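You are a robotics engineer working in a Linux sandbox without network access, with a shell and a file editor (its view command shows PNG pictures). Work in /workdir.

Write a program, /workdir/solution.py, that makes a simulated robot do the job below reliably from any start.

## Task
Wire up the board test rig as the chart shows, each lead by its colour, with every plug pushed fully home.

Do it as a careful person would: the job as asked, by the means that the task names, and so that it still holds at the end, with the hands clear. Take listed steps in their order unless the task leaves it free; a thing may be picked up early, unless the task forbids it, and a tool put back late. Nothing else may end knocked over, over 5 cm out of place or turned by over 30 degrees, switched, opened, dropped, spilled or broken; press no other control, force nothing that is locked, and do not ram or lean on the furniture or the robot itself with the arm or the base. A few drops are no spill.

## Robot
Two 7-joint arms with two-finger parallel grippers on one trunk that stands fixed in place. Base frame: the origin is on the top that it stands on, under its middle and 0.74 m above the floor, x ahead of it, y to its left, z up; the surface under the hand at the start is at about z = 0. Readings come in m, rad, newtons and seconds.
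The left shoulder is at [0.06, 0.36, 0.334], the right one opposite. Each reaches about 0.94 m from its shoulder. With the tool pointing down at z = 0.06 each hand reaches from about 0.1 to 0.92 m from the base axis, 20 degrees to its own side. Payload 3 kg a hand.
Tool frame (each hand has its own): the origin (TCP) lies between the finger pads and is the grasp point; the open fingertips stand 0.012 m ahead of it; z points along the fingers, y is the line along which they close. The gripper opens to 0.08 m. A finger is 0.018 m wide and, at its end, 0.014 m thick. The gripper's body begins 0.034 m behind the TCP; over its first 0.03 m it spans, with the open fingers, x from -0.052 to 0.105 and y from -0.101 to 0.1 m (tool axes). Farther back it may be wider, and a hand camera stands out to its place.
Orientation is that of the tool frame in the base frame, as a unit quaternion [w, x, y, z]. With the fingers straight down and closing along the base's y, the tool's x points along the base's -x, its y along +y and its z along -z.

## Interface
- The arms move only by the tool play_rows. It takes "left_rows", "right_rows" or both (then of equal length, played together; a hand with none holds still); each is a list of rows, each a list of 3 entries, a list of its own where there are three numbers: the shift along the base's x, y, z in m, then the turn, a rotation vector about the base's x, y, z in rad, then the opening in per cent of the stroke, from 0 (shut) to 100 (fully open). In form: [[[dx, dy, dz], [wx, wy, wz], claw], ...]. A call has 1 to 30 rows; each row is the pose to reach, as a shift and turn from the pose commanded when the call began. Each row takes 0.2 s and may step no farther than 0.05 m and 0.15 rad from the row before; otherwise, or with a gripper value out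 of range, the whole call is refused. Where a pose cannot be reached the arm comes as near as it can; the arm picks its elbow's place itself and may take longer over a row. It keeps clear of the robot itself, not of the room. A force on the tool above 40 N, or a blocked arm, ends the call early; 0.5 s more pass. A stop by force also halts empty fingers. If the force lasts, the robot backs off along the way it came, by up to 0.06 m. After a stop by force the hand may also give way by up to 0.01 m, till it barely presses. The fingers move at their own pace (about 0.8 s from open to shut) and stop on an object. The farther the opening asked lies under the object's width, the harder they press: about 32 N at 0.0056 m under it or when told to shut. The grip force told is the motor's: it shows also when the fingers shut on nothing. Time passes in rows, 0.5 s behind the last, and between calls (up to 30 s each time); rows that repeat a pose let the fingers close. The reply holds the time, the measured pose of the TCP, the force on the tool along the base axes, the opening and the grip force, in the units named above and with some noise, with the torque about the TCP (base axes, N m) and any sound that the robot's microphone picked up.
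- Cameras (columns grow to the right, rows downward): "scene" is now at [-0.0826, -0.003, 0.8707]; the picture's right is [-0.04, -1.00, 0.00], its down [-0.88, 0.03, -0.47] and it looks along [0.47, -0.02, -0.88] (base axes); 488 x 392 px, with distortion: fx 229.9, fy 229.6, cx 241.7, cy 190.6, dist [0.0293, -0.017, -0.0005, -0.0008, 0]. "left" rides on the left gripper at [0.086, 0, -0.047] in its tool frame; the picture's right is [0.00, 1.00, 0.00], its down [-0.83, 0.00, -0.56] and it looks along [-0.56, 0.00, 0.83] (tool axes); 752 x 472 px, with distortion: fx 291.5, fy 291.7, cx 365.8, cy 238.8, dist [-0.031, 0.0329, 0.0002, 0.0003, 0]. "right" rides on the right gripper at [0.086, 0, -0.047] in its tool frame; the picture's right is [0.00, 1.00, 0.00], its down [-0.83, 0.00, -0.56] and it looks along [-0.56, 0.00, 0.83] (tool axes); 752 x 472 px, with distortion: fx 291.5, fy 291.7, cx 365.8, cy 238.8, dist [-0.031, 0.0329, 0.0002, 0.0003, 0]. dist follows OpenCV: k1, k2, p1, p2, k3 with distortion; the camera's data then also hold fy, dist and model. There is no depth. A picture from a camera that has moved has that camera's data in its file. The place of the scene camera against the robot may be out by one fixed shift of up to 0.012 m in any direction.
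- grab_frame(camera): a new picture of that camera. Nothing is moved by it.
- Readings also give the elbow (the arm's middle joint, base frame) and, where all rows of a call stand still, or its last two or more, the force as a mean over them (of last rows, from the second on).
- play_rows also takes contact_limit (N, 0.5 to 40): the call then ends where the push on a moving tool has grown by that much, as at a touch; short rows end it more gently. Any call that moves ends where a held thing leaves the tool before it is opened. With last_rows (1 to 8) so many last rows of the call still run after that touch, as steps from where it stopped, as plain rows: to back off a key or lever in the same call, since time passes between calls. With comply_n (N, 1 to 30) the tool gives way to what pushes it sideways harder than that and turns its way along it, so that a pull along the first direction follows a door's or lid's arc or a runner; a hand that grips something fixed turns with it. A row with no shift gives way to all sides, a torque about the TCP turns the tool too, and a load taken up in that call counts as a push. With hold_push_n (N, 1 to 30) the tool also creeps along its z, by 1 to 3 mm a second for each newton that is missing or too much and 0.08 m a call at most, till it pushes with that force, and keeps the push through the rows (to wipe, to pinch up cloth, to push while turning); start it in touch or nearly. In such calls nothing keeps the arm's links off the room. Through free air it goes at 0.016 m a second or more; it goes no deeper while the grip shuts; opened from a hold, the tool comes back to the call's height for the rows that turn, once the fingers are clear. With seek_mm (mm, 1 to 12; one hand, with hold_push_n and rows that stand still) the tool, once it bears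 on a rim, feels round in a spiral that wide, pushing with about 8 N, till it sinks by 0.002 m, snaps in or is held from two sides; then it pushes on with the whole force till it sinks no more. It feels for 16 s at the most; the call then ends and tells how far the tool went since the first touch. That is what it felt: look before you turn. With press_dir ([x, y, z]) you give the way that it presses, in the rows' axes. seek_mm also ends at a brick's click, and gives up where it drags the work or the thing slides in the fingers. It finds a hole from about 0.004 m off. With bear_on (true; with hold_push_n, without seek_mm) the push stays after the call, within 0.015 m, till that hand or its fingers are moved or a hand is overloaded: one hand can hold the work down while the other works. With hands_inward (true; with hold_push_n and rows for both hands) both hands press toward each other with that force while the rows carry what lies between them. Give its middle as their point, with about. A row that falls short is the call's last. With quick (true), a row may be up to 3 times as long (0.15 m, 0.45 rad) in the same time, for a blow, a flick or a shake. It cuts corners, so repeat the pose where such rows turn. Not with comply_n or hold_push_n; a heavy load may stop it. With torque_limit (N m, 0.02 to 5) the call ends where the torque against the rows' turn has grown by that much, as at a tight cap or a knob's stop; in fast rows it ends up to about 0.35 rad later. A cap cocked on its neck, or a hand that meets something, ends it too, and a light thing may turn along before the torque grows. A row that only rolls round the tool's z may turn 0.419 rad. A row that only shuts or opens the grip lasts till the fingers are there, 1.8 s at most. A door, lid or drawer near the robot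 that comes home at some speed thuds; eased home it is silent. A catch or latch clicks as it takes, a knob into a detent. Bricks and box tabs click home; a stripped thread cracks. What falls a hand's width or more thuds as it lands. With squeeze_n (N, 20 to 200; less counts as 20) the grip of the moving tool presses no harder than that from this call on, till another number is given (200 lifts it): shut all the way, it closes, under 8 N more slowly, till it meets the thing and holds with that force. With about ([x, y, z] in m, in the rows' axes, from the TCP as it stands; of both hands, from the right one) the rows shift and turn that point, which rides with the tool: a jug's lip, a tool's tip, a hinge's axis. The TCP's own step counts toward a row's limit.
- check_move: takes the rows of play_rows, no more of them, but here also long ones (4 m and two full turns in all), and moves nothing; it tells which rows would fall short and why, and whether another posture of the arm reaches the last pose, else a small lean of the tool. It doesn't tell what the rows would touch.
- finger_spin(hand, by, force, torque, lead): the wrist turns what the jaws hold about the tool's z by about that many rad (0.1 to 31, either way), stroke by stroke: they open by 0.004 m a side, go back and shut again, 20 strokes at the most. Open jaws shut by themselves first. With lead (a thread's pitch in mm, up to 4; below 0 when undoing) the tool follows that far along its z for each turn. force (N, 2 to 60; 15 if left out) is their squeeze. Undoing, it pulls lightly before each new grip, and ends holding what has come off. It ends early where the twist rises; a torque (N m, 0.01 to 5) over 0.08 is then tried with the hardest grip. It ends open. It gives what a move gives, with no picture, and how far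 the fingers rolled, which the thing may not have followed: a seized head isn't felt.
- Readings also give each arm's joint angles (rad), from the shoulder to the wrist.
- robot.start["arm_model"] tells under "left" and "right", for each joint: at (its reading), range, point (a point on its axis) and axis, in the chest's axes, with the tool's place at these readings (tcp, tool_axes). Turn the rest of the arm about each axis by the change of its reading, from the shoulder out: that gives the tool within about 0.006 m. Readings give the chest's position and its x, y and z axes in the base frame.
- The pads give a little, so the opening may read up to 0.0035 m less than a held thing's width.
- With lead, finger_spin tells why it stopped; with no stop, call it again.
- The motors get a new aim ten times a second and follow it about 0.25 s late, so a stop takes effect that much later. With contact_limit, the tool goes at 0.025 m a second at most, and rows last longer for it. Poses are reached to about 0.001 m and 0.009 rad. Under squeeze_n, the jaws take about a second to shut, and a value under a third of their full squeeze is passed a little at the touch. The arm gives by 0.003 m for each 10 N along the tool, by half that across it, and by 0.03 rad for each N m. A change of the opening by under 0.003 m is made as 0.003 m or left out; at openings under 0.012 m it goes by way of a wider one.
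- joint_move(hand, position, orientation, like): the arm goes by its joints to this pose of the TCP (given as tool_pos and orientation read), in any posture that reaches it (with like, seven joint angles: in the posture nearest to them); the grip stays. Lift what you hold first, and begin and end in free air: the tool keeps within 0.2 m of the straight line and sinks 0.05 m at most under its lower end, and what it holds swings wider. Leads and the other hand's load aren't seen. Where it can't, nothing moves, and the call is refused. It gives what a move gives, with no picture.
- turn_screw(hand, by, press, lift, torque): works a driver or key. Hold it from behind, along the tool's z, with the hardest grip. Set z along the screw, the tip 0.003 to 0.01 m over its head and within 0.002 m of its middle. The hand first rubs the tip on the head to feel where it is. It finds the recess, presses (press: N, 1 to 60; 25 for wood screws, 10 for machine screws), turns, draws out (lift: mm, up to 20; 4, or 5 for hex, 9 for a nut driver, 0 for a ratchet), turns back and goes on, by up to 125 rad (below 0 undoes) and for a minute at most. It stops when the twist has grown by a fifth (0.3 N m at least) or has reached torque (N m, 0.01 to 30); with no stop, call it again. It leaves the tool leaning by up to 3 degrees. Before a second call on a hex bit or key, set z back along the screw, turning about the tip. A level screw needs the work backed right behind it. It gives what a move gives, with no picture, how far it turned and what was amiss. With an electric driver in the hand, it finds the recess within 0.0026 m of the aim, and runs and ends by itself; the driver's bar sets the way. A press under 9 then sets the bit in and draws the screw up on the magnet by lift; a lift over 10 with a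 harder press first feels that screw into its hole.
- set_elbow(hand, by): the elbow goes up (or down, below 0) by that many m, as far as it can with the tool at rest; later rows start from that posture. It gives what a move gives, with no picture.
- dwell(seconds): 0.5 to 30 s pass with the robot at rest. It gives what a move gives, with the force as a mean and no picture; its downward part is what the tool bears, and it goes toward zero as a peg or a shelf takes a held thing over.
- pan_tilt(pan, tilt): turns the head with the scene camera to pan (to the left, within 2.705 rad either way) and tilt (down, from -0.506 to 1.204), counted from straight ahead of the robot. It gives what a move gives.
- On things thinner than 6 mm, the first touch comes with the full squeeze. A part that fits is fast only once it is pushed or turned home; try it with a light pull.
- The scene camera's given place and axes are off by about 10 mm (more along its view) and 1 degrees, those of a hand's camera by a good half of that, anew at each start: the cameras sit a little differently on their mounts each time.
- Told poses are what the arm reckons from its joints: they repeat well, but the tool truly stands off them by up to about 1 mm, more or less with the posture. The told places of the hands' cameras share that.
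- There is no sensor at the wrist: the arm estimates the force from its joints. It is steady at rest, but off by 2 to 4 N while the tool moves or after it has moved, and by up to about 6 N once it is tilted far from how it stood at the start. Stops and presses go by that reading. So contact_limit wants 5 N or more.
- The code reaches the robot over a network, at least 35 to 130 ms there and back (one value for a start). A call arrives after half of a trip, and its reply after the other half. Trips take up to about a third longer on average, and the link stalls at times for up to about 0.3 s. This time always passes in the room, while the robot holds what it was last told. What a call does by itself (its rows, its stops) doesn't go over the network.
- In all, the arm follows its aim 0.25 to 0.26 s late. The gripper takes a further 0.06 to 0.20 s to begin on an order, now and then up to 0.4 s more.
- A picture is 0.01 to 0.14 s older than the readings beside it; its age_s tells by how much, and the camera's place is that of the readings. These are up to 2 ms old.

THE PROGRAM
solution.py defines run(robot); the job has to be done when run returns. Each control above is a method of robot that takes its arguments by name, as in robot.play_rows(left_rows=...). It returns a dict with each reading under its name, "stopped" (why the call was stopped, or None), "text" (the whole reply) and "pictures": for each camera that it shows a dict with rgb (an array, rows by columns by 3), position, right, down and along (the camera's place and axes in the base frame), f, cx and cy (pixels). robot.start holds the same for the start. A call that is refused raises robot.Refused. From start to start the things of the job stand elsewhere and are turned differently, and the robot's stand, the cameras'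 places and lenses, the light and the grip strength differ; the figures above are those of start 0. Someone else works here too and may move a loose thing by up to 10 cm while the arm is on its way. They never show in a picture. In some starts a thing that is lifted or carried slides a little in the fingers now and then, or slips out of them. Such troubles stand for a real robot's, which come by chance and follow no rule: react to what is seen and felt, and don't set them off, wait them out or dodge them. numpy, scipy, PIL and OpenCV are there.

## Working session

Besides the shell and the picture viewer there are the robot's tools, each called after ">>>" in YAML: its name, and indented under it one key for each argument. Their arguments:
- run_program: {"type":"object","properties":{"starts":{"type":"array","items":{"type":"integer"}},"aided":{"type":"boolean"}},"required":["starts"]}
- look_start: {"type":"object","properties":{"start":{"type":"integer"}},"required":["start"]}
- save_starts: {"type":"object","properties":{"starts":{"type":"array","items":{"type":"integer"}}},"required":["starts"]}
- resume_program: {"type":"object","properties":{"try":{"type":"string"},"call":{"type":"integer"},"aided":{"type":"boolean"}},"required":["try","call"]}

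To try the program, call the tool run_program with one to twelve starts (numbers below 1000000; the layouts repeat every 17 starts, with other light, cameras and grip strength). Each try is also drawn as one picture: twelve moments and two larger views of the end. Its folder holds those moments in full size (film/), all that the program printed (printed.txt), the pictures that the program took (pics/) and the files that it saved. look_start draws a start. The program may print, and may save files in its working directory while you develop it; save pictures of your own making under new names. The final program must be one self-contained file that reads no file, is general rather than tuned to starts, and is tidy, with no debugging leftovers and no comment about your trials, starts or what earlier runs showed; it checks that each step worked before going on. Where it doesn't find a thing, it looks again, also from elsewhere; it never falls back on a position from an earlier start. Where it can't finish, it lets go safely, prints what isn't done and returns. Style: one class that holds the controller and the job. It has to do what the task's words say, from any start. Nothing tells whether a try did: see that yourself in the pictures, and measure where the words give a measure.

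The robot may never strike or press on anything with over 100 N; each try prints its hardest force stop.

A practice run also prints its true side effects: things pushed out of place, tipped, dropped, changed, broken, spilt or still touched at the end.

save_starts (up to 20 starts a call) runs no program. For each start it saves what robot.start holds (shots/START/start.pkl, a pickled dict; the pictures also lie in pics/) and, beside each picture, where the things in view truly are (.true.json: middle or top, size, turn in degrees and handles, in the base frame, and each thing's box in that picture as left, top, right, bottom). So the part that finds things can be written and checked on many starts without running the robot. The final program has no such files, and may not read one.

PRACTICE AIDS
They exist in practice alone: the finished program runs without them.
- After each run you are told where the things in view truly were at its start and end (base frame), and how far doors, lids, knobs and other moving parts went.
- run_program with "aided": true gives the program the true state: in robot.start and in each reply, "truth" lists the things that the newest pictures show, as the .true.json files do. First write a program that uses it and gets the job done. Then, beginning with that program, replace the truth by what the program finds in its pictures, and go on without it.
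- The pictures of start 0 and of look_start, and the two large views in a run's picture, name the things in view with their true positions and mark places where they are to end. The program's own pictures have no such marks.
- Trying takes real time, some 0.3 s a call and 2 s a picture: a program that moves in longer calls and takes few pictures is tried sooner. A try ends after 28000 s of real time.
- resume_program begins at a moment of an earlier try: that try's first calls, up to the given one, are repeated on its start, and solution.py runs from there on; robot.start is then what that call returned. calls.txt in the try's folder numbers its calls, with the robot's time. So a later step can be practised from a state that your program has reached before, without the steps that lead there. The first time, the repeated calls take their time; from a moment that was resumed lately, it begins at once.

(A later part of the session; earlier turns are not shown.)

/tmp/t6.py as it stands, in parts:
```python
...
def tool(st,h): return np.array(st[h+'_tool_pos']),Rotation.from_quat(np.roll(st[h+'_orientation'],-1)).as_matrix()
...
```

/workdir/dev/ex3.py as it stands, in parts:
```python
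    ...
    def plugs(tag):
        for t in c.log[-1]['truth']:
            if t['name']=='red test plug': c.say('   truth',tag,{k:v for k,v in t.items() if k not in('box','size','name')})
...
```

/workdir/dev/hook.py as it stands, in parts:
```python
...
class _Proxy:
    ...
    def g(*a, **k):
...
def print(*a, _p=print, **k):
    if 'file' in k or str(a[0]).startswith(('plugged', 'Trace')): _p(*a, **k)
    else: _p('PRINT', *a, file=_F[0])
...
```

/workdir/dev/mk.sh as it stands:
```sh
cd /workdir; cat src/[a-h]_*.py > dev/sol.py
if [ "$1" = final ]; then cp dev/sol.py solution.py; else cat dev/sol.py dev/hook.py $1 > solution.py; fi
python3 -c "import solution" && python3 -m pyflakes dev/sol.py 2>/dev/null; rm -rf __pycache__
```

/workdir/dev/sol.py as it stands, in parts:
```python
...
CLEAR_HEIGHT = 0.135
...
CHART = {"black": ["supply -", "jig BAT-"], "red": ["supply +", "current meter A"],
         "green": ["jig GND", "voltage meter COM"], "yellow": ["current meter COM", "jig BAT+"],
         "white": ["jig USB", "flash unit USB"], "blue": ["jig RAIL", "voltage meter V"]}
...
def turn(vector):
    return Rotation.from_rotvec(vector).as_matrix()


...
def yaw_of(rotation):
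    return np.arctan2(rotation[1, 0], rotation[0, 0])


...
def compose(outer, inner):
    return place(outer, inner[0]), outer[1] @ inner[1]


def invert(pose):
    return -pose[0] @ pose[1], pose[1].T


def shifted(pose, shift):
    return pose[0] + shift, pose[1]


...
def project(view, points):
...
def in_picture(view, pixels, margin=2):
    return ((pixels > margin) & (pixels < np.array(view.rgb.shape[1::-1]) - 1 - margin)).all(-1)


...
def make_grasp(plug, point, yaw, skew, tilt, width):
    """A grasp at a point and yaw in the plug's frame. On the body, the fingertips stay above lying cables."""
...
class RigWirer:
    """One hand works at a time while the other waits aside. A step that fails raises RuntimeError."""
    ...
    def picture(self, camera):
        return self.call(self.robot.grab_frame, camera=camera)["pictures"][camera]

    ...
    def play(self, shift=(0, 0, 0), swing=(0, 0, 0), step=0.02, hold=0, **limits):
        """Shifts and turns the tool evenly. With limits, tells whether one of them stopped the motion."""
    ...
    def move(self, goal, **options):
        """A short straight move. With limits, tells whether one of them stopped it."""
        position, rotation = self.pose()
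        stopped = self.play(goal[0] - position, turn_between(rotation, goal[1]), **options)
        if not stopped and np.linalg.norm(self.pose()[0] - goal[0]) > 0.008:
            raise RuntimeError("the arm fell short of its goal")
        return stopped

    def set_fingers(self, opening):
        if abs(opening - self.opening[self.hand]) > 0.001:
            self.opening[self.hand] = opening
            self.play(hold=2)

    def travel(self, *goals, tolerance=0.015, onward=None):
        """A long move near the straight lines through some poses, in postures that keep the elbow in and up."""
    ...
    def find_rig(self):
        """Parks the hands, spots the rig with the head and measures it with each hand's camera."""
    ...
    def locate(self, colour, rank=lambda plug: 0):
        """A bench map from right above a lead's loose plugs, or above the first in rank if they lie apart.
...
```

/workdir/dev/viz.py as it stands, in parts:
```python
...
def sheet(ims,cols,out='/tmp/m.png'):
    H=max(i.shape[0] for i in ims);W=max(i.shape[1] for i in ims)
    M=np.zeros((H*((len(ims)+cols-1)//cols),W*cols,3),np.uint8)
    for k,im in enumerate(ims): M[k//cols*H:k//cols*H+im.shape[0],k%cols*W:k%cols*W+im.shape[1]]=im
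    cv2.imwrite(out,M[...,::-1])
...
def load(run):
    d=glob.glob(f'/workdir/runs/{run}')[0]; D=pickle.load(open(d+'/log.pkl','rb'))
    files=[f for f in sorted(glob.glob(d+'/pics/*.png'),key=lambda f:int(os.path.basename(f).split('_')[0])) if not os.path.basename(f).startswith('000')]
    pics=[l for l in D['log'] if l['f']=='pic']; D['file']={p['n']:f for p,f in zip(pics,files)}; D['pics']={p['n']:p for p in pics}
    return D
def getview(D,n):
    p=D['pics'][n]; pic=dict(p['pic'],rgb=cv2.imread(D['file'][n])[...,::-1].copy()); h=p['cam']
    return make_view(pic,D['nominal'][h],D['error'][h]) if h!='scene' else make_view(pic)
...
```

View /tmp/m.png

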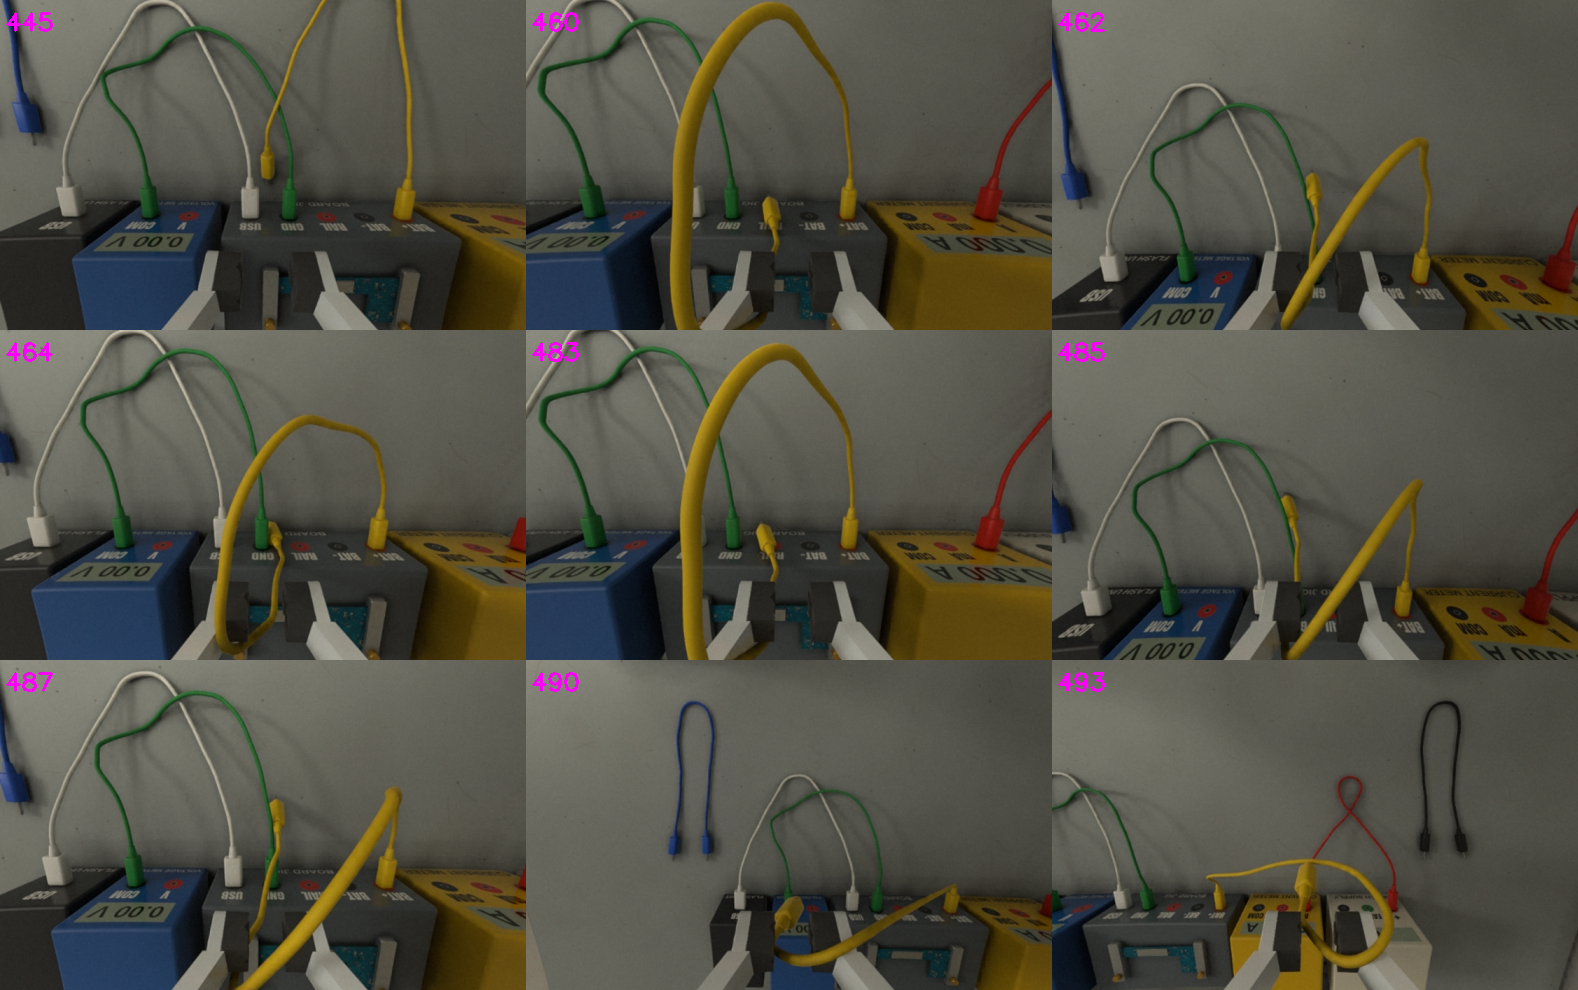

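```bash
cd /workdir; cat > dev/t65.py <<'EOF'
import re,glob,numpy as np,sys
def nums(s): return [float(x) for x in re.findall(r'-?\d+\.?\d*',s)]
for d in sorted(glob.glob('/workdir/runs/0[12]*')):
    if int(d.split('/')[-1][:3])<14: continue
    T=open(d+'/notes.txt').read()
    for blk in T.split('> carry_out')[1:]:
        h=re.search(r'\((\w+) \w <(\w+) .*?<at \[ ?(\S+) .*?\] (yaw .*?)>',blk)
        if not h: continue
        tk=re.split(r'\n(?:  truth|!! take|> aim|> lay)',blk)[0]
        calls=re.findall(r'#(\d+) play_ \w t\d+ (\[.*?\]) -> (\[.*?\]) F (\[.*?\]) g(\S+) q(.*)',tk)
        if not calls: continue
        fmax=max(nums(c[3])[2] for c in calls); cable=float(h.group(3))<-30; shed='> shed' in blk or 'passed its limit' in blk
        if cable or shed or fmax>9: print(d[-11:],'#'+calls[0][0],h.group(1),h.group(2),h.group(3),h.group(4),'Fz%.0f'%fmax,'g',calls[-1][4],'SHED%d'%blk.count('> shed') if shed else '','LIMIT' if 'passed its limit' in blk else '', 'takefail' if '!! take' in blk else '')
EOF
python3 dev/t65.py
```

```text
/015_start1 #165 FETCH white -73.9 yaw 0.0 tilt 0.40 b0 l0 h0 Fz2 g 1.6   
/015_start1 #299 FETCH green -34. yaw -0.0 tilt 0.20 b0 l0 h47 Fz1 g 10.8   takefail
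/015_start1 #314 FETCH green -44. yaw 0.0 tilt 0.00 b0 l0 h92 Fz-0 g 4.8 SHED2  
/015_start1 #369 FETCH green -63.9 yaw -0.3 tilt 0.20 b0 l0 h229 Fz1 g 20.8 SHED2  takefail
/015_start1 #387 FETCH green -73.8 yaw 0.1 tilt 0.20 b0 l0 h250 Fz0 g 2.4 SHED2  
/015_start1 #419 FETCH green -63.9 yaw 0.1 tilt 0.00 b0 l0 h233 Fz3 g 1.6 SHED12  
/015_start1 #477 PLUG green -21. yaw 0.0 tilt 0.25 b0 l0 h0 Fz-1 g 11.2 SHED0 LIMIT 
/015_start1 #665 PLUG black -21. yaw 0.0 tilt 0.48 b0 l0 h0 Fz3 g 11.2 SHED0 LIMIT 
/015_start1 #781 PLUG green -21. yaw -0.2 tilt 0.25 b0 l0 h137 Fz0 g 12.8 SHED0 LIMIT 
/015_start1 #901 PLUG white -21. yaw 0.0 tilt 0.25 b0 l0 h0 Fz0 g 15.2 SHED0 LIMIT 
015_start12 #281 FETCH green -63.5 yaw -0.2 tilt 0.00 b0 l0 h110 Fz3 g 15.9   takefail
015_start12 #351 FETCH black -93.8 yaw -0.4 tilt 0.40 b0 l0 h0 Fz1 g 2.2   
015_start12 #375 PLUG black -21. yaw 0.0 tilt 0.50 b4 l0 h4 Fz1 g 11.8 SHED0 LIMIT 
015_start12 #495 FETCH green -63.8 yaw 0.1 tilt 0.00 b0 l2 h173 Fz3 g 15.9   takefail
015_start12 #612 FETCH green -83.9 yaw 0.0 tilt 0.00 b0 l18 h106 Fz3 g 5.6   
015_start12 #640 FETCH green -93.6 yaw 0.1 tilt 0.00 b0 l49 h47 Fz3 g 3.7   
015_start12 #665 FETCH green -73.6 yaw 0.2 tilt 0.00 b0 l39 h69 Fz5 g 0.0   takefail
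015_start12 #694 FETCH green -53.7 yaw 0.2 tilt 0.20 b0 l102 h153 Fz4 g 2.6   
015_start12 #715 FETCH green -53.7 yaw 0.2 tilt 0.00 b0 l4 h2 Fz3 g 2.6   
015_start12 #767 FETCH black -44. yaw 0.0 tilt 0.00 b0 l0 h0 Fz4 g 5.2   
015_start12 #793 PLUG black -21. yaw 0.0 tilt 0.25 b0 l49 h155 Fz4 g 11.1 SHED0 LIMIT 
015_start12 #931 FETCH green -43.9 yaw -0.4 tilt 0.00 b8 l105 h42 Fz3 g 2.6   
015_start14 #363 FETCH green -43.9 yaw -0.7 tilt 0.40 b0 l0 h163 Fz1 g 30.0   takefail
015_start14 #381 FETCH green -54. yaw -0.6 tilt 0.20 b0 l0 h193 Fz0 g 30.0   takefail
015_start14 #397 FETCH green -112.5 yaw 0.3 tilt 0.40 b0 l0 h5 Fz1 g 2.7   
/015_start2 #157 PLUG red -21. yaw 0.0 tilt 0.48 b0 l0 h0 Fz2 g 10.9 SHED0 LIMIT 
/015_start2 #405 FETCH black -34. yaw 0.9 tilt 0.00 b36 l194 h0 Fz2 g 43.1   takefail
/015_start2 #415 FETCH black -34. yaw 0.6 tilt 0.00 b0 l153 h0 Fz3 g 4.3   
/015_start3 #228 FETCH green -98.5 yaw 0.4 tilt 0.00 b0 l129 h52 Fz4 g 0.0   takefail
/015_start3 #308 FETCH green -99. yaw 0.6 tilt 0.00 b0 l51 h48 Fz4 g 2.7   
/015_start3 #328 FETCH green -123. yaw 0.0 tilt 0.00 b0 l77 h58 Fz3 g 2.0   
016_start24 #390 PLUG green -21. yaw -0.4 tilt 0.25 b0 l1 h363 Fz4 g 11.2 SHED2  
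016_start29 #295 FETCH green -63.7 yaw -0.2 tilt 0.00 b0 l12 h163 Fz4 g 15.9   takefail
016_start29 #313 FETCH green -73.7 yaw -0.0 tilt 0.00 b0 l19 h228 Fz3 g 1.8   
016_start29 #336 FETCH green -63.1 yaw -0.1 tilt 0.00 b0 l1 h197 Fz2 g 15.9   takefail
016_start29 #350 FETCH green -152.8 yaw -0.1 tilt 0.00 b0 l57 h52 Fz1 g 2.7   
016_start29 #382 FETCH green -192.6 yaw 0.2 tilt 0.00 b0 l0 h0 Fz0 g 2.1   
016_start29 #477 FETCH black -113.9 yaw -0.1 tilt 0.40 b0 l0 h0 Fz-1 g 2.4   
017_start18 #229 FETCH yellow -34. yaw 0.0 tilt 0.40 b0 l17 h0 Fz2 g 16.1   takefail
017_start18 #239 FETCH yellow -44. yaw -0.0 tilt 0.20 b0 l44 h0 Fz4 g 5.3   
017_start18 #437 FETCH green -34. yaw -0.3 tilt 0.20 b0 l0 h0 Fz3 g 10.9   takefail
017_start41 #256 FETCH red -113.6 yaw -0.1 tilt 0.40 b0 l5 h0 Fz3 g 2.7 SHED2  
017_start41 #342 FETCH red -157.9 yaw 0.4 tilt 0.00 b0 l12 h12 Fz2 g 2.0   
017_start41 #385 FETCH red -126.5 yaw 0.4 tilt 0.00 b0 l29 h0 Fz3 g 2.0   
017_start41 #650 FETCH blue -43.8 yaw 0.8 tilt 0.20 b0 l0 h70 Fz2 g 29.9   takefail
017_start41 #675 FETCH blue -83.8 yaw 0.3 tilt 0.20 b0 l0 h122 Fz2 g 2.0   
017_start41 #821 FETCH blue -86.1 yaw 1.2 tilt 0.00 b0 l0 h149 Fz2 g 0.0   takefail
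017_start48 #110 FETCH red -43.8 yaw 0.8 tilt 0.40 b0 l0 h0 Fz2 g 30.1   takefail
017_start48 #120 FETCH red -140.7 yaw 0.4 tilt 0.00 b0 l0 h0 Fz3 g 2.2 SHED3  
017_start48 #488 FETCH black -151.7 yaw 0.4 tilt 0.00 b0 l0 h0 Fz2 g 2.2 SHED41 LIMIT 
017_start48 #683 FETCH blue -93.7 yaw 0.0 tilt 0.20 b0 l0 h95 Fz1 g 2.1   
017_start48 #777 FETCH blue -43.9 yaw 0.2 tilt 0.20 b0 l0 h50 Fz1 g 5.0   
017_start48 #810 PLUG blue -21. yaw -0.1 tilt 0.25 b0 l99 h189 Fz1 g 23.0 SHED1  takefail
018_start58 #342 FETCH white -102.3 yaw 0.5 tilt 0.40 b0 l0 h0 Fz2 g 1.7   
018_start58 #588 FETCH yellow -63.6 yaw -0.6 tilt 0.40 b0 l0 h0 Fz0 g 2.4   
021_start51 #109 FETCH white -100.6 yaw -0.5 tilt 0.00 b0 l0 h0 Fz4 g 2.0   
022_start20 #367 FETCH green -120.9 yaw -0.5 tilt 0.00 b0 l0 h0 Fz0 g 1.5 SHED1  
022_start20 #447 FETCH yellow -120.1 yaw -0.3 tilt 0.00 b0 l0 h0 Fz25 g 2.3   
022_start20 #467 FETCH yellow -92.2 yaw -0.7 tilt 0.20 b0 l0 h0 Fz0 g 2.9 SHED0 LIMIT 
022_start31 #371 FETCH white -91. yaw -0.4 tilt 0.00 b0 l1 h0 Fz-0 g 1.9   
022_start35 #133 FETCH black -43. yaw 0.2 tilt 0.20 b0 l1 h0 Fz0 g 5.0   
022_start63 #83 FETCH black -43.6 yaw 0.0 tilt 0.00 b0 l0 h0 Fz3 g 4.6   
```

```bash
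cd /workdir; cat > /tmp/ex.py <<'EOF'

def _exp(self):
    self.wiring = CHART; self.find_rig(); rng = np.random.default_rng(0)
    def top(colour):
        self.picture(self.hand); t = [t for t in _ST.truth if t['name'] == colour + ' rig lead']
        return t[0]['foot_top_z'][1] * 1000 if t else -1
    for trial in range(36):
        colour = ('green', 'yellow', 'red')[trial // 3 % 3]; mode = ('shut', 'open3', 'sq20')[trial % 3]
        try:
            bench = self.locate(colour); plug = bench.plugs[colour][0]; index = min(int(rng.integers(8, 13)), len(plug.cable) - 1)
            point, rotation = compose(invert(plug.pose), plug.cable[index]); skew = float(rng.choice([-0.5, -0.3, 0, 0.3]))
            grasp = make_grasp(plug, point, yaw_of(rotation), skew, float(rng.choice([0, 0, 0.2, 0.4])), 0.007); tool = grasp.tool
            self.opening[self.hand] = grasp.opening
            self.travel((np.r_[tool[0][:2], CLEAR_HEIGHT], tool[1]), onward=tool); self.move(shifted(tool, [0, 0, 0.02])); self.move(tool, step=0.003, contact_limit=7)
            self.opening[self.hand] = 0.003 if mode == 'open3' else 0.0; self.play(hold=3, squeeze_n=20 if mode == 'sq20' else 200)
            gap, force = self.gap, self.state[self.hand + '_finger_force']
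            self.play([0, 0, 0.08]); up = top(colour); gap2 = self.gap
            self.move(shifted(tool, [0.02, 0, 0.04])); self.move(tool, step=0.006, contact_limit=7)
            self.opening[self.hand] = 0.015; self.play(hold=2, squeeze_n=200); self.play([0, 0, 0.1]); after = top(colour)
            print('plugged', trial, colour, mode, 'skew', skew, 'tilt', grasp.tilt, 'gap %.1f %.1f f%.0f up %.0f after %.0f' % (gap * 1000, gap2 * 1000, force, up, after), '#%d' % _ST.n)
            for name, op in (('wide', 0.075), ('shut', 0.0), ('wide', 0.075)):
                if after > 50:
                    self.opening[self.hand] = op; self.play(hold=4); self.set_fingers(max(op, 0.03)); after = top(colour); print('plugged    ', name, after)
        except Exception as e:
            print('plugged', trial, repr(e)); self.set_fingers(0.03); self.play([0, 0, 0.05])
RigWirer.run = _exp
EOF
sh dev/mk.sh /tmp/ex.py
```

```text
(no output)
```

>>> run_program:
  starts: [5]
  aided: true

```text
start 5: the program ran to its end; ended at 691 s after 425 calls; force stops 0; side effects: none; picture: runs/024_start5/film.png
truly, at the start (base frame, m): black rig lead middle [0.28, 0.311, 0.003]; red rig lead middle [0.218, 0.153, 0.003]; green rig lead middle [0.305, 0.099, 0.002]; green test plug middle [0.414, 0.155, 0.006], turned -82.0 degrees; green test plug middle [0.42, 0.113, 0.006], turned -82.0 degrees; yellow rig lead middle [0.317, -0.01, 0.003]; yellow test plug middle [0.412, 0.064, 0.006], turned -62.0 degrees; yellow test plug middle [0.431, 0.027, 0.006], turned -62.0 degrees; white rig lead middle [0.309, -0.129, 0.002]; white test plug middle [0.427, -0.134, 0.005], turned -102.0 degrees; white test plug middle [0.418, -0.175, 0.005], turned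 -102.0 degrees; blue rig lead middle [0.264, -0.314, 0.003]
truly, at the end (base frame, m): black rig lead middle [0.28, 0.311, 0.003]; black test plug middle [0.395, 0.278, 0.006], turned -116.0 degrees; black test plug middle [0.377, 0.24, 0.006], turned -116.0 degrees; red rig lead middle [0.231, 0.191, 0.003]; red test plug middle [0.333, 0.161, 0.006], turned 90.0 degrees; red test plug middle [0.318, 0.108, 0.006], turned 40.0 degrees; green rig lead middle [0.143, 0.129, 0.005]; green test plug middle [0.236, 0.11, 0.006], turned 108.0 degrees; green test plug middle [0.26, 0.129, 0.006], turned 104.0 degrees; yellow rig lead middle [0.236, 0.058, 0.006]; yellow test plug middle [0.35, 0.014, 0.006], turned 78.0 degrees; yellow test plug middle [0.3, -0.021, 0.007], turned 16.0 degrees; white rig lead middle [0.309, -0.129, 0.002]; white test plug middle [0.427, -0.134, 0.005], turned -102.0 degrees; white test plug middle [0.418, -0.175, 0.005], turned -102.0 degrees; blue rig lead middle [0.264, -0.314, 0.003]
plugged 0 KeyError('foot_top_z')
plugged 1 KeyError('foot_top_z')
plugged 2 KeyError('foot_top_z')
plugged 3 KeyError('foot_top_z')
plugged 4 KeyError('foot_top_z')
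plugged 5 KeyError('foot_top_z')
plugged 6 KeyError('foot_top_z')
plugged 7 KeyError('foot_top_z')
plugged 8 KeyError('foot_top_z')
plugged 9 KeyError('foot_top_z')
plugged 10 RuntimeError('stopped in row 4 (right hand): the held thing left the tool; the commanded pose is now the measured one')
plugged 11 KeyError('foot_top_z')
plugged 12 KeyError('foot_top_z')
plugged 13 KeyError('foot_top_z')
plugged 14 KeyError('foot_top_z')
plugged 15 KeyError('foot_top_z')
plugged 16 KeyError('foot_top_z')
plugged 17 KeyError('foot_top_z')
plugged 18 KeyError('foot_top_z')
plugged 19 KeyError('foot_top_z')
plugged 20 KeyError('foot_top_z')
plugged 21 KeyError('foot_top_z')
plugged 22 KeyError('foot_top_z')
plugged 23 KeyError('foot_top_z')
plugged 24 KeyError('foot_top_z')
plugged 25 RuntimeError('the arm fell short of its goal')
plugged 26 KeyError('foot_top_z')
plugged 27 KeyError('foot_top_z')
plugged 28 KeyError('foot_top_z')
plugged 29 KeyError('foot_top_z')
plugged 30 KeyError('foot_top_z')
plugged 31 KeyError('foot_top_z')
plugged 32 KeyError('foot_top_z')
plugged 33 RuntimeError('the arm fell short of its goal')
plugged 34 RuntimeError('the arm fell short of its goal')
plugged 35 KeyError('foot_top_z')
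plugged 0 t 691.2 calls 425
```

```bash
cd /workdir; python3 - <<'EOF'
import sys; sys.path.insert(0,'/workdir/dev')
from viz import *
D=load('024_start5'); L=D['log']; k=0; first=True
for i,l in enumerate(L):
    if l['f']=='pic' and i>0 and L[i-1]['f']=='call' and L[i-1]['name']=='play_rows' and l['n']>50:
        s=L[i-1]['state']; h=L[i-1]['hand']; p=L[i-2].get('state',{})
        t=[t for t in l['truth'] if 'rig lead' in t['name']]
        if first: print(t[0]); first=False
        print(l['n'],'gap %.1f %.1f f %.0f'%(p.get(h+'_finger_gap',0)*1000,s[h+'_finger_gap']*1000,s[h+'_finger_force']),[(x['name'][:3],x['centre'][2]) for x in t if x['centre'][2]>0.012])
EOF
```

```text
{'name': 'black rig lead', 'centre': [0.28, 0.311, 0.003], 'corners': [[0.374, 0.289, 0.006], [0.218, 0.358, 0.002], [0.205, 0.33, 0.002], [0.355, 0.251, 0.006]], 'top_z': 0.006}
56 gap 1.9 1.9 f 40 [('gre', 0.041)]
66 gap 3.3 3.3 f 4 [('gre', 0.067)]
76 gap 2.5 2.5 f 22 [('gre', 0.069)]
88 gap 0.0 0.0 f 31 [('yel', 0.038)]
100 gap 1.6 1.6 f 40 [('yel', 0.059)]
113 gap 3.5 3.4 f 20 [('yel', 0.072)]
124 gap 0.0 0.0 f 27 []
134 gap 2.0 2.0 f 0 []
144 gap 3.3 3.3 f 22 [('red', 0.039), ('gre', 0.063)]
154 gap 2.1 2.0 f 40 [('gre', 0.054)]
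175 gap 2.8 2.8 f 22 [('gre', 0.039)]
185 gap 0.0 0.0 f 31 []
195 gap 3.3 3.3 f 5 [('yel', 0.042)]
205 gap 2.9 2.9 f 22 [('yel', 0.079)]
216 gap 0.0 0.0 f 32 []
227 gap 3.2 3.2 f 5 [('red', 0.036), ('gre', 0.055)]
239 gap 1.9 1.9 f 23 [('red', 0.035), ('gre', 0.07)]
250 gap 1.8 1.8 f 40 [('gre', 0.042)]
261 gap 3.3 3.3 f 5 [('gre', 0.085)]
271 gap 2.8 2.7 f 22 [('gre', 0.047)]
282 gap 2.0 1.9 f 40 [('yel', 0.037)]
293 gap 2.9 2.5 f 0 []
304 gap 2.7 2.6 f 18 [('yel', 0.057)]
314 gap 2.0 2.0 f 39 [('red', 0.037), ('gre', 0.013)]
331 gap 2.3 2.3 f 22 [('red', 0.041)]
341 gap 1.9 1.9 f 40 [('red', 0.014), ('gre', 0.03)]
352 gap 3.4 3.4 f 2 [('red', 0.014), ('gre', 0.048)]
362 gap 2.8 2.7 f 22 [('red', 0.014), ('gre', 0.045)]
372 gap 2.6 2.6 f 40 [('red', 0.014), ('yel', 0.051)]
383 gap 3.2 3.2 f 0 [('red', 0.014)]
395 gap 2.3 2.3 f 22 [('red', 0.014), ('yel', 0.03)]
423 gap 2.8 2.8 f 22 [('red', 0.056)]
```

```bash
cd /workdir; python3 - <<'EOF'
s=open('/tmp/ex.py').read()
s=s.replace("t[0]['foot_top_z'][1]","t[0]['top_z']").replace("('shut', 'open3', 'sq20')[trial % 3]","('shut', 'sq20')[trial % 2]").replace("[trial // 3 % 3]","[trial // 2 % 3]")
s=s.replace("self.move(shifted(tool, [0.02, 0, 0.04])); ","self.move((tool[0]+[0,0,0.08],turn([0,0,float(rng.choice([-.5,.5]))])@tool[1])); self.move(shifted(tool, [0.02, 0, 0.04])); ")
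s=s.replace("print('plugged', trial, colour, mode, 'skew', skew, 'tilt', grasp.tilt, 'gap %.1f %.1f f%.0f up %.0f after %.0f' % (gap * 1000, gap2 * 1000, force, up, after), '#%d' % _ST.n)","print('plugged', trial, colour[0], mode, skew, grasp.tilt, '%.1f %.0f %.0f' % (gap2 * 1000, up, after), '#%d' % _ST.n if after > 50 else '')")
open('/tmp/ex.py','w').write(s)
EOF
sh dev/mk.sh /tmp/ex.py
```

```text
(no output)
```

>>> run_program:
  starts: [5]
  aided: true

```text
start 5: the program ran to its end; ended at 937 s after 595 calls; force stops 1, the hardest at 40 N; side effects: none; picture: runs/025_start5/film.png
truly, at the start (base frame, m): black rig lead middle [0.28, 0.311, 0.003]; red rig lead middle [0.218, 0.153, 0.003]; green rig lead middle [0.305, 0.099, 0.002]; green test plug middle [0.414, 0.155, 0.006], turned -82.0 degrees; green test plug middle [0.42, 0.113, 0.006], turned -82.0 degrees; yellow rig lead middle [0.317, -0.01, 0.003]; yellow test plug middle [0.412, 0.064, 0.006], turned -62.0 degrees; yellow test plug middle [0.431, 0.027, 0.006], turned -62.0 degrees; white rig lead middle [0.309, -0.129, 0.002]; white test plug middle [0.427, -0.134, 0.005], turned -102.0 degrees; white test plug middle [0.418, -0.175, 0.005], turned -102.0 degrees; blue rig lead middle [0.264, -0.314, 0.003]
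truly, at the end (base frame, m): black rig lead middle [0.28, 0.311, 0.003]; black test plug middle [0.395, 0.278, 0.006], turned -116.0 degrees; black test plug middle [0.377, 0.24, 0.006], turned -116.0 degrees; red rig lead middle [0.205, 0.218, 0.005]; red test plug middle [0.285, 0.152, 0.006], turned 83.0 degrees; red test plug middle [0.341, 0.209, 0.006], turned 71.0 degrees; green rig lead middle [0.296, 0.155, 0.005]; green test plug middle [0.417, 0.119, 0.006], turned -118.0 degrees; green test plug middle [0.392, 0.115, 0.006], turned -112.0 degrees; yellow rig lead middle [0.375, -0.004, 0.005]; yellow test plug middle [0.462, 0.033, 0.006], turned 170.0 degrees; yellow test plug middle [0.445, 0.083, 0.007], turned 80.0 degrees; white rig lead middle [0.309, -0.129, 0.002]; white test plug middle [0.427, -0.134, 0.005], turned -102.0 degrees; blue rig lead middle [0.264, -0.314, 0.003]
plugged 0 g shut 0.0 0.2 2.0 81 9 
plugged 1 g sq20 -0.5 0.0 0.0 9 9 
plugged 2 y shut 0.3 0.2 2.0 82 43 
plugged 3 y sq20 0.0 0.4 2.8 100 44 
plugged 4 r shut 0.0 0.2 3.1 83 6 
plugged 5 r sq20 0.3 0.2 2.4 82 43 
plugged 6 g shut 0.3 0.2 2.6 91 10 
plugged 7 g sq20 0.0 0.4 2.5 86 9 
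plugged 8 y shut 0.3 0.0 2.3 84 7 
plugged 9 y sq20 -0.3 0.0 2.4 85 11 
plugged 10 r shut -0.5 0.0 2.2 103 122 #225
plugged     wide 123.0
plugged     shut 7.0
plugged 11 r sq20 0.0 0.2 2.8 85 10 
plugged 12 g shut 0.0 0.4 1.4 84 15 
plugged 13 g sq20 0.3 0.4 2.8 95 18 
plugged 14 y shut 0.0 0.4 2.0 89 13 
plugged 15 y sq20 0.0 0.2 1.3 84 27 
plugged 16 RuntimeError('the arm fell short of its goal')
plugged 17 r sq20 0.3 0.2 2.8 84 10 
plugged 18 g shut -0.3 0.0 2.0 89 19 
plugged 19 g sq20 -0.5 0.4 2.0 94 15 
plugged 20 y shut 0.0 0.2 1.5 90 22 
plugged 21 y sq20 0.0 0.2 2.3 93 21 
plugged 22 r shut 0.3 0.0 2.0 87 11 
plugged 23 r sq20 -0.3 0.0 2.6 83 12 
plugged 24 g shut -0.5 0.0 0.0 15 15 
plugged 25 g sq20 -0.3 0.4 0.1 15 15 
plugged 26 RuntimeError('stopped in row 5 (right hand): the force on the tool passed its limit at 40 N (the readings are from after the stop); the commanded pose is now the measured one')
plugged 27 y sq20 -0.5 0.2 0.1 21 21 
plugged 28 RuntimeError('the arm fell short of its goal')
plugged 29 RuntimeError('the arm fell short of its goal')
plugged 30 g shut -0.5 0.4 0.0 14 14 
plugged 31 g sq20 -0.3 0.4 2.4 86 11 
plugged 32 y shut -0.5 0.2 2.0 86 23 
plugged 33 y sq20 -0.3 0.4 0.1 22 17 
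plugged 34 RuntimeError('the arm fell short of its goal')
plugged 35 RuntimeError('the arm fell short of its goal')
plugged 0 t 937.3 calls 595
```

```bash
cd /workdir; awk '/#757 /,/#767 /' runs/022_start31/notes.txt | cut -c1-190 | grep -v "^PRINT\|^> let_go"; awk '/#856 /,/#862 /' runs/022_start31/notes.txt | cut -c1-190 | grep -v "^PRINT\|^> let_go"; awk '/#870 /,/#886 /' runs/022_start31/notes.txt | cut -c1-150 | grep -v "^PRINT\|^> let_go"; cat src/c_kin.py
```

```text
   #757 joint r t1581  -> [ 394.4 -335.3  150.2] F [-0.6  0.8 -0.3] g19.9 q [ 1.8  0.9 -1.6  2.6  0.9  1.3 -0.6]   
   #758 PIC
= look_down <green [ 340.8 -358.9    8.2] yaw 1 c2.00> <green [ 336.7 -313.7    6.4] yaw 30 c1.96> <white [ 322.7 -241.     6. ] yaw -1 c1.98> <white [ 309.3 -187.6    5.3] yaw 2 c1.94> <blu
= locate <green [ 340.8 -358.9    8.2] yaw 1 c2.00> <green [ 336.7 -313.7    6.4] yaw 30 c1.96> <white [ 322.7 -241.     6. ] yaw -1 c1.98> <white [ 309.3 -187.6    5.3] yaw 2 c1.94> <blue [
> carry_out (PLUG r <green [ 336.7 -313.7    6.4] yaw 30 c1.96> >jig GND <at [-21.   0.] yaw 0.0 tilt 0.25 b0 l0 h0> land None cost 2.6)
> take (<green [ 336.7 -313.7    6.4] yaw 30 c1.96>, <at [-21.   0.] yaw 0.0 tilt 0.25 b0 l0 h0>)
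   #759 joint r t1586  -> [ 351.3 -323.7  140. ] F [ 0.8 -0.2 -2.4] g19.9 q [ 2.3  0.8 -1.9  3.   1.2  0.9 -1.1]   
   #760 joint r t1588  -> [ 341.5 -320.   137.9] F [ 0.2 -0.3 -1.3] g19.9 q [ 1.7 -0.4 -1.4  2.7  2.4 -0.5 -2.6]   
   #761 joint r t1590  -> [ 330.9 -317.1  134.6] F [ 0.1 -0.3 -1.2] g19.9 q [ 1.4 -0.3 -1.1  2.8  2.4 -0.3 -2.6]   
   #762 play_ r t1592 [ -0.3  -0.1 -73.5] -> [ 330.4 -317.1   61.5] F [-1.4 -0.9 -2. ] g19.9 q    
   #763 PIC
= fit [ 348.9 -306.8    6.4] e[ 0.3  0.2 29.8] -> [ 348.6 -306.7    6.7] e[ 0.1 -1.8 29.9] 64/64
   #764 play_ r t1593 [  0.   -0.1 -27.1] -> [ 330.  -318.8   42. ] F [-1.2  0.  -0.2] g19.9 q    
   #765 play_ r t1594 [  0.4   1.6 -26.9] -> [ 330.4 -320.1   35.8] F [-1.7  1.  -0.2] g19.9 q    
!! take RuntimeError('the arm fell short of its goal')
!! carry_out RuntimeError('the arm fell short of its goal')
   #766 play_ r t1603 [  0.    0.  214.2] -> [ 330.2 -319.8  225.8] F [-1.3 -1.5 -3.6] g19.9 q [ 0.8 -0.4 -0.6  2.7  2.9 -0.6 -3.2]   
> locate (green)
   #767 joint r t1608  -> [ 340.5 -322.4  213.4] F [-0.4  0.9 -3.3] g19.9 q [ 2.4  1.2 -2.1  3.   1.1  1.2 -1.1]   
   #856 joint r t1784  -> [ 394.2 -438.3  149.8] F [ 0.2 -0.5 -1. ] g21.5 q [ 1.5  1.  -1.6  2.6  0.9  1.3 -0.9]   
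   #857 PIC
= look_down <white [ 322.8 -240.9    5.8] yaw -1 c1.54> <blue [ 332.3 -463.3    6.2] yaw -21 c1.94> <blue [ 340.4 -413.8    6.1] yaw -7 c1.91>
= locate <white [ 322.8 -240.9    5.8] yaw -1 c1.54> <blue [ 332.3 -463.3    6.2] yaw -21 c1.94> <blue [ 340.4 -413.8    6.1] yaw -7 c1.91>
> carry_out (PLUG r <blue [ 332.3 -463.3    6.2] yaw -21 c1.94> >voltage meter V <at [-21.   0.] yaw 0.0 tilt 0.43 b0 l0 h0> land None cost 2.3)
> take (<blue [ 332.3 -463.3    6.2] yaw -21 c1.94>, <at [-21.   0.] yaw 0.0 tilt 0.43 b0 l0 h0>)
   #858 joint r t1788  -> [ 347.9 -453.9  140.2] F [-0.3  0.9 -1.2] g21.5 q [ 1.9  0.8 -1.8  3.   1.4  0.7 -0.9]   
   #859 joint r t1791  -> [ 336.9 -457.4  137.7] F [-1.6 -0.1 -2.3] g21.5 q [ 0.9 -0.3 -0.9  2.9  1.9 -0.3 -1.6]   
   #860 joint r t1794  -> [ 325.7 -460.9  134.6] F [-2.3 -1.4 -0.7] g21.5 q [ 2.2  0.4 -2.1  3.   2.1  0.1 -1.5]   
   #861 play_ r t1795 [  0.1   0.1 -72.8] -> [ 326.1 -460.4   98.1] F [-0.1  0.1 -1.2] g21.5 q    
!! take RuntimeError('the arm fell short of its goal')
!! carry_out RuntimeError('the arm fell short of its goal')
   #862 play_ r t1798 [  0.    0.  151.9] -> [ 326.2 -460.8  156.4] F [-1.7  0.3 -2. ] g21.5 q [ 2.9  0.3 -2.8  3.   2.  -0.1 -1.5]   
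   #870 play_ r t1817 [ -0.5   0.4 -73.5] -> [ 325.8 -460.9   98.4] F [-0.3 -0.9  0.1] g21.5 q    
!! take RuntimeError('the arm fell short of its goal')
!! carry_out RuntimeError('the arm fell short of its goal')
   #871 play_ r t1820 [  0.    0.  151.6] -> [ 326.1 -460.9  155.5] F [-1.5  0.1 -2.5] g21.5 q [ 2.9  0.3 -2.8  3.   1.9 -0.1 -1.5]   
> locate (blue)
   #872 joint r t1824  -> [ 337.6 -457.1  154.6] F [-0.4  1.1 -1.3] g21.5 q [ 0.9 -0.3 -0.9  2.9  2.  -0.4 -1.8]   
   #873 joint r t1827  -> [ 348.4 -453.5  153.6] F [ 0.1 -1.2 -1.2] g21.5 q [ 2.   0.8 -1.9  3.   1.3  0.7 -0.9]   
   #874 joint r t1829  -> [ 393.8 -438.7  150.5] F [ 0.2  0.  -1.7] g21.5 q [ 1.5  1.  -1.6  2.6  0.9  1.3 -0.9]   
   #875 PIC
= look_down <white [ 323.2 -241.1    6. ] yaw -1 c1.53> <blue [ 332.7 -463.4    6.3] yaw -21 c1.95> <blue [ 340.7 -413.9    6.1] yaw -7 c1.92>
= locate <white [ 323.2 -241.1    6. ] yaw -1 c1.53> <blue [ 332.7 -463.4    6.3] yaw -21 c1.95> <blue [ 340.7 -413.9    6.1] yaw -7 c1.92>
> carry_out (PLUG r <blue [ 340.7 -413.9    6.1] yaw -7 c1.92> >voltage meter V <at [-21.   0.] yaw 0.0 tilt 0.28 b0 l0 h0> land None cost 4.6)
> take (<blue [ 340.7 -413.9    6.1] yaw -7 c1.92>, <at [-21.   0.] yaw 0.0 tilt 0.28 b0 l0 h0>)
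   #876 joint r t1832  -> [ 358.2 -423.2  141.5] F [-0.5 -0.3 -1.5] g21.5 q [ 1.9  1.  -1.7  2.9  1.3  1.  -1. ]   
   #877 joint r t1833  -> [ 346.1 -418.   138.3] F [ 0.  -0.5 -2. ] g21.5 q [ 2.   0.8 -1.8  3.   1.4  0.8 -1. ]   
   #878 joint r t1836  -> [ 334.  -412.5  135. ] F [-0.3 -0.4 -1.9] g21.5 q [ 0.8 -0.2 -0.7  2.8  2.4 -0.2 -2.2]   
   #879 play_ r t1838 [ -0.2  -0.5 -73.8] -> [ 333.  -413.7   61.1] F [-1.2 -0.4 -2.1] g21.5 q    
   #880 PIC
= fit [ 354.6 -415.6    6. ] e[ 1.   0.2 -7.1] -> [ 354.8 -415.7    6.1] e[ 0.4 -2.  -7.1] 64/64
   #881 play_ r t1839 [  0.9   0.6 -26.6] -> [ 334.4 -412.6   34.5] F [-2.3 -0.7 -1.1] g21.5 q    
   #882 play_ r t1841 [ -0.5  -0.5 -19.3] -> [ 334.1 -413.7   15.3] F [-0.6 -0.3 -1.4] g21.5 q    
   #883 play_ r t1842 [0. 0. 0.] -> [ 334.1 -413.7   15.2] F [-1.  -0.5 -1.5] g10.8 q    
  truth []
   #884 play_ r t1843 [-2.  0.  2.] -> [ 332.3 -413.6   17.4] F [ 0.  -0.3 -1.6] g10.8 q    
   #885 play_ r t1847 [ 0.   0.  77.6] -> [ 331.7 -413.9   94.5] F [-0.7  0.6 -3.3] g10.8 q [ 0.7  0.  -0.7  2.8  2.5 -0.1 -2.4]   
> aim (<blue [ 340.7 -413.9    6.1] yaw -7 c1.92>, voltage meter V, [-17.7  -0.1  14.6] e[ 179.7  -15.9 -179.9])
   #886 play_ r t1850 [ 8.9 73.2 -0.2] -> [ 340.5 -340.2   94.5] F [-1.4 -0.6 -0.9] g10.8 q [ 1.1  0.1 -0.9  2.7  2.9 -0.1 -2.6]   

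# ---------------------------------------------------------------- the arms

def arm_model(told, chest):
    """An arm's joints; the last one's range is cut short, so that each turn of the hand is reached one way only."""
    axes, ranges = np.array(told["axis"]), np.array(told["range"])
    ranges[6] = np.clip(ranges[6], -3.0, 3.0)
    return SimpleNamespace(
        at=np.array(told["at"]), range=ranges, point=np.array(told["point"]) + chest,
        axis=axes / np.linalg.norm(axes, axis=1, keepdims=True),
        tool=(np.array(told["tcp"]) + chest, np.array(told["tool_axes"]).T))


def turns(axis, angles):
    return turn(np.outer(angles, axis))


def forward(arm, angles):
    """For each row of joint angles: the tool's position and rotation, and the joints' points and axes."""
    rotation, shift = np.tile(np.eye(3), (len(angles), 1, 1)), np.zeros((len(angles), 3))
    points, axes = [], []
    for point, axis, angle in zip(arm.point, arm.axis, (angles - arm.at).T):
        points.append(rotation @ point + shift)
        axes.append(rotation @ axis)
        rotation = rotation @ turns(axis, angle)
        shift = points[-1] - rotation @ point
    return rotation @ arm.tool[0] + shift, rotation @ arm.tool[1], np.stack(points, 1), np.stack(axes, 1)


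def angle_about(axis, start, end):
    start, end = (v - np.outer(v @ axis, axis) for v in (np.atleast_2d(start), np.atleast_2d(end)))
    return np.arctan2(np.cross(start, end) @ axis, np.sum(start * end, 1))


def two_turns(a, b, start, end, branch):
    """The angles about a and about b that carry start to end, b turning first; NaN where there are none."""
    cosine, normal = a @ b, np.cross(a, b)
    along_a = (cosine * (start @ b) - end @ a) / (cosine ** 2 - 1)
    along_b = (cosine * (end @ a) - start @ b) / (cosine ** 2 - 1)
    rest = np.sum(start * start, -1) - along_a ** 2 - along_b ** 2 - 2 * along_a * along_b * cosine
    rest = branch * np.sqrt(np.where(rest >= 0, rest, np.nan) / (normal @ normal))
    between = np.outer(along_a, a) + np.outer(along_b, b) + np.outer(rest, normal)
    return angle_about(a, between, end), angle_about(b, start, between)


def postures(arm, pose, count):
    """Joint angles that reach a pose: every solution for count settings of the last joint."""
    axis, point = arm.axis, arm.point
    whole = compose(pose, invert(arm.tool))
    last = np.linspace(*arm.range[6], count) - arm.at[6]
    wrist_turn = whole[1] @ turns(axis[6], -last)
    shoulder = np.einsum("nji,j->ni", wrist_turn, point[0] - place(whole, point[6])) + point[6] - point[4]
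    forearm, upper_arm = point[4] - point[3], point[0] - point[3]
    cosine = ((forearm @ forearm + upper_arm @ upper_arm - np.sum(shoulder ** 2, 1))
              / (2 * np.linalg.norm(forearm) * np.linalg.norm(upper_arm)))
    straight = angle_about(axis[3], forearm, upper_arm)[0]
    elbow = straight - np.arccos(np.clip(cosine, -1, 1)) * np.sign(straight)
    elbow_turn = turns(axis[3], elbow)
    bent = np.einsum("nji,j->ni", elbow_turn, upper_arm) - forearm
    solutions = []
    for wrist_branch, shoulder_branch in itertools.product((1, -1), repeat=2):
        fifth, sixth = two_turns(axis[4], axis[5], shoulder, bent, wrist_branch)
        real = np.isfinite(fifth) & (np.abs(cosine) < 1)
        fifth, sixth = np.nan_to_num([fifth, sixth])
        upper = wrist_turn @ (elbow_turn @ turns(axis[4], fifth) @ turns(axis[5], sixth)).swapaxes(1, 2)
        first, second = np.nan_to_num(two_turns(axis[0], axis[1], axis[2], upper @ axis[2], shoulder_branch))
        roll = (turns(axis[0], first) @ turns(axis[1], second)).swapaxes(1, 2) @ upper
        third = angle_about(axis[2], axis[3], roll @ axis[3])
        solutions.append(np.c_[first, second, third, elbow, fifth, sixth, last][real] + arm.at)
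    middle = arm.range.mean(1)
    angles = (np.vstack(solutions) - middle + np.pi) % (2 * np.pi) - np.pi + middle
    return angles[((angles > arm.range[:, 0]) & (angles < arm.range[:, 1])).all(1)]


def inward(arm):
    """1 or -1: the direction along y in which the other arm stands."""
    return -np.sign(arm.point[0, 1])


def strain(arm, angles):
    """How awkward postures are: near joint limits, a singularity, the mast or the other arm, or elbow out or low."""
    def over(amount):
        return np.maximum(amount, 0) ** 2

    tool, rotation, points, axes = forward(arm, angles)
    corners = tool[:, None] + HAND_CORNERS @ rotation.swapaxes(1, 2)
    margin = np.minimum(angles - arm.range[:, 0], arm.range[:, 1] - angles)
    jacobian = np.concatenate([np.cross(axes, tool[:, None] - points), 0.3 * axes], 2)
    shoulder, elbow, wrist = arm.point[0], points[:, 3], points[:, 5]
    outward = -inward(arm) * elbow[:, 1]
    other = np.array([shoulder, shoulder + [0.03, 0, 0.33], PARK * [1, -inward(arm), 1] + [-0.15, 0, 0.1]]) * [1, -1, 1]
    return ((20 * over(0.4 - margin) + 200 * over(0.15 - margin)).sum(1)
            + 300 * over(0.1 - np.linalg.svd(jacobian, compute_uv=False)[:, -1])
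            + 3000 * over(outward - 0.35) + 100 * over(0.45 - elbow[:, 2]) + 2000 * over(0.03 - outward)
            + 3000 * over(0.19 - segment_distance(elbow, *MAST))
            + sum(3000 * over(0.22 - segment_distance(wrist, *link)) for link in zip(other, other[1:]))
            + sum(5000 * over(0.18 - segment_distance(corners, base * [1, 1, 0], base)).sum(1)
                  for base in (shoulder, other[0]))
            + 5000 * over(0.11 - segment_distance(corners, *MAST)).sum(1)
            + 600 * over(inward(arm) * tool[:, 1] - 0.17)
            + 1000 * over(0.3 - outward) * (tool[:, 2] > PARK[2] - 0.01)
            + 3 * over(np.abs(angles[:, 0] - 1.6) - 0.4) + 100 * over(-angles[:, 1]) + 0.5 * np.maximum(-angles[:, 4], 0))


def least_strain(arm, pose):
    angles = postures(arm, pose, 60)
    return strain(arm, angles).min() if len(angles) else np.inf


def poses_between(start, goal):
    shift, swing = goal[0] - start[0], turn_between(start[1], goal[1])
    count = int(max(2, np.linalg.norm(shift) / 0.04, np.linalg.norm(swing) / 0.15)) + 1
    return [(start[0] + shift * k / count, turn(swing * k / count) @ start[1]) for k in range(count + 1)]


def plan_path(arm, angles, corners, onward, tolerance, stride):
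    """Poses with joint angles that lead along straight lines through corners in easy postures, or None.

    The last posture is one from which the arm can go on smoothly to the pose onward, if there is one.
    The poses are at most stride short steps apart.
    """
    poses, ends = corners[:1], []
    for start, goal in zip(corners, corners[1:]):
        poses += poses_between(start, goal)[1:]
        ends.append(len(poses) - 1)
    poses += poses_between(corners[-1], onward)[1:] if onward else []
    choices, links, totals = [angles[None]], [], np.zeros(1)
    for k in range(1, len(poses)):
        options = postures(arm, poses[k], 240)
        if not len(options):
            return None
        change = np.sum((options[:, None] - choices[-1]) ** 2, 2)
        sums = totals + (0.5 * change + 0.3 * change ** 2) * (20 if k > ends[-1] or len(ends) > 1 else 1)
        totals = sums.min(1) + strain(arm, options) * (2 if k in (ends[-1], len(poses) - 1) else 0.3)
        choices.append(options)
        links.append(sums.argmin(1))
    index, path = totals.argmin(), [angles] * len(poses)
    for k in range(len(poses) - 1, 0, -1):
        path[k], index = choices[k][index], links[k - 1][index]

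    def keeps_to_line(i, j):
        shares = np.linspace(0, 1, 9)[:, None]
        positions, rotations, _, _ = forward(arm, path[i] + shares * (path[j] - path[i]))
        wanted = turn(shares * turn_between(poses[i][1], poses[j][1])) @ poses[i][1]
        astray = Rotation.from_matrix(rotations @ wanted.swapaxes(1, 2)).magnitude().max()
        return max(segment_distance(positions, poses[i][0], poses[j][0]).max(), astray / 10) < tolerance

    stops = [0]
    for end in ends:
        while stops[-1] < end:
            i = stops[-1]
            stops.append(next((j for j in range(min(end, i + stride), i + 1, -1) if keeps_to_line(i, j)), i + 1))
    return [(poses[k], path[k]) for k in stops[1:]]
```

```bash
cd /workdir; awk '/#1058 /,/#1116 /' runs/022_start31/notes.txt | grep -B1 -A0 "look_down" | cut -c1-150 | grep -v "^--" | head -24;  python3 - <<'EOF'
import sys; sys.path.insert(0,'/workdir/dev')
from viz import *
D=load('022_start31')
ims=[]
for k in [m for m in sorted(D['pics']) if 1058<=m<=1116]:
    v=getview(D,k); c=project(v,np.array([0.328,-0.144,0.006]))
    if not in_picture(v,c,30): continue
    M=np.array([[-3,0,150+3*c[0]],[0,-3,150+3*c[1]]]); im=cv2.warpAffine(v.rgb,M,(300,300),flags=cv2.INTER_CUBIC); cv2.putText(im,str(k),(5,20),0,.6,(255,0,255),1); ims.append(im)
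sheet(ims[:10],5)
EOF
```

```text
   #1061 PIC
= look_down 
   #1064 PIC
= look_down <white [ 330.  -152.3    5.4] yaw 12 c1.03>
   #1067 PIC
= look_down 
   #1071 PIC
= look_down <white [ 328.7 -144.5    5.4] yaw -170 c1.45>
   #1074 PIC
= look_down 
   #1077 PIC
= look_down 
   #1079 PIC
= look_down <white [ 328.4 -145.     6.8] yaw 11 c1.55>
   #1081 PIC
= look_down 
   #1083 PIC
= look_down 
   #1085 PIC
= look_down 
   #1087 PIC
= look_down 
   #1095 PIC
= look_down 
```

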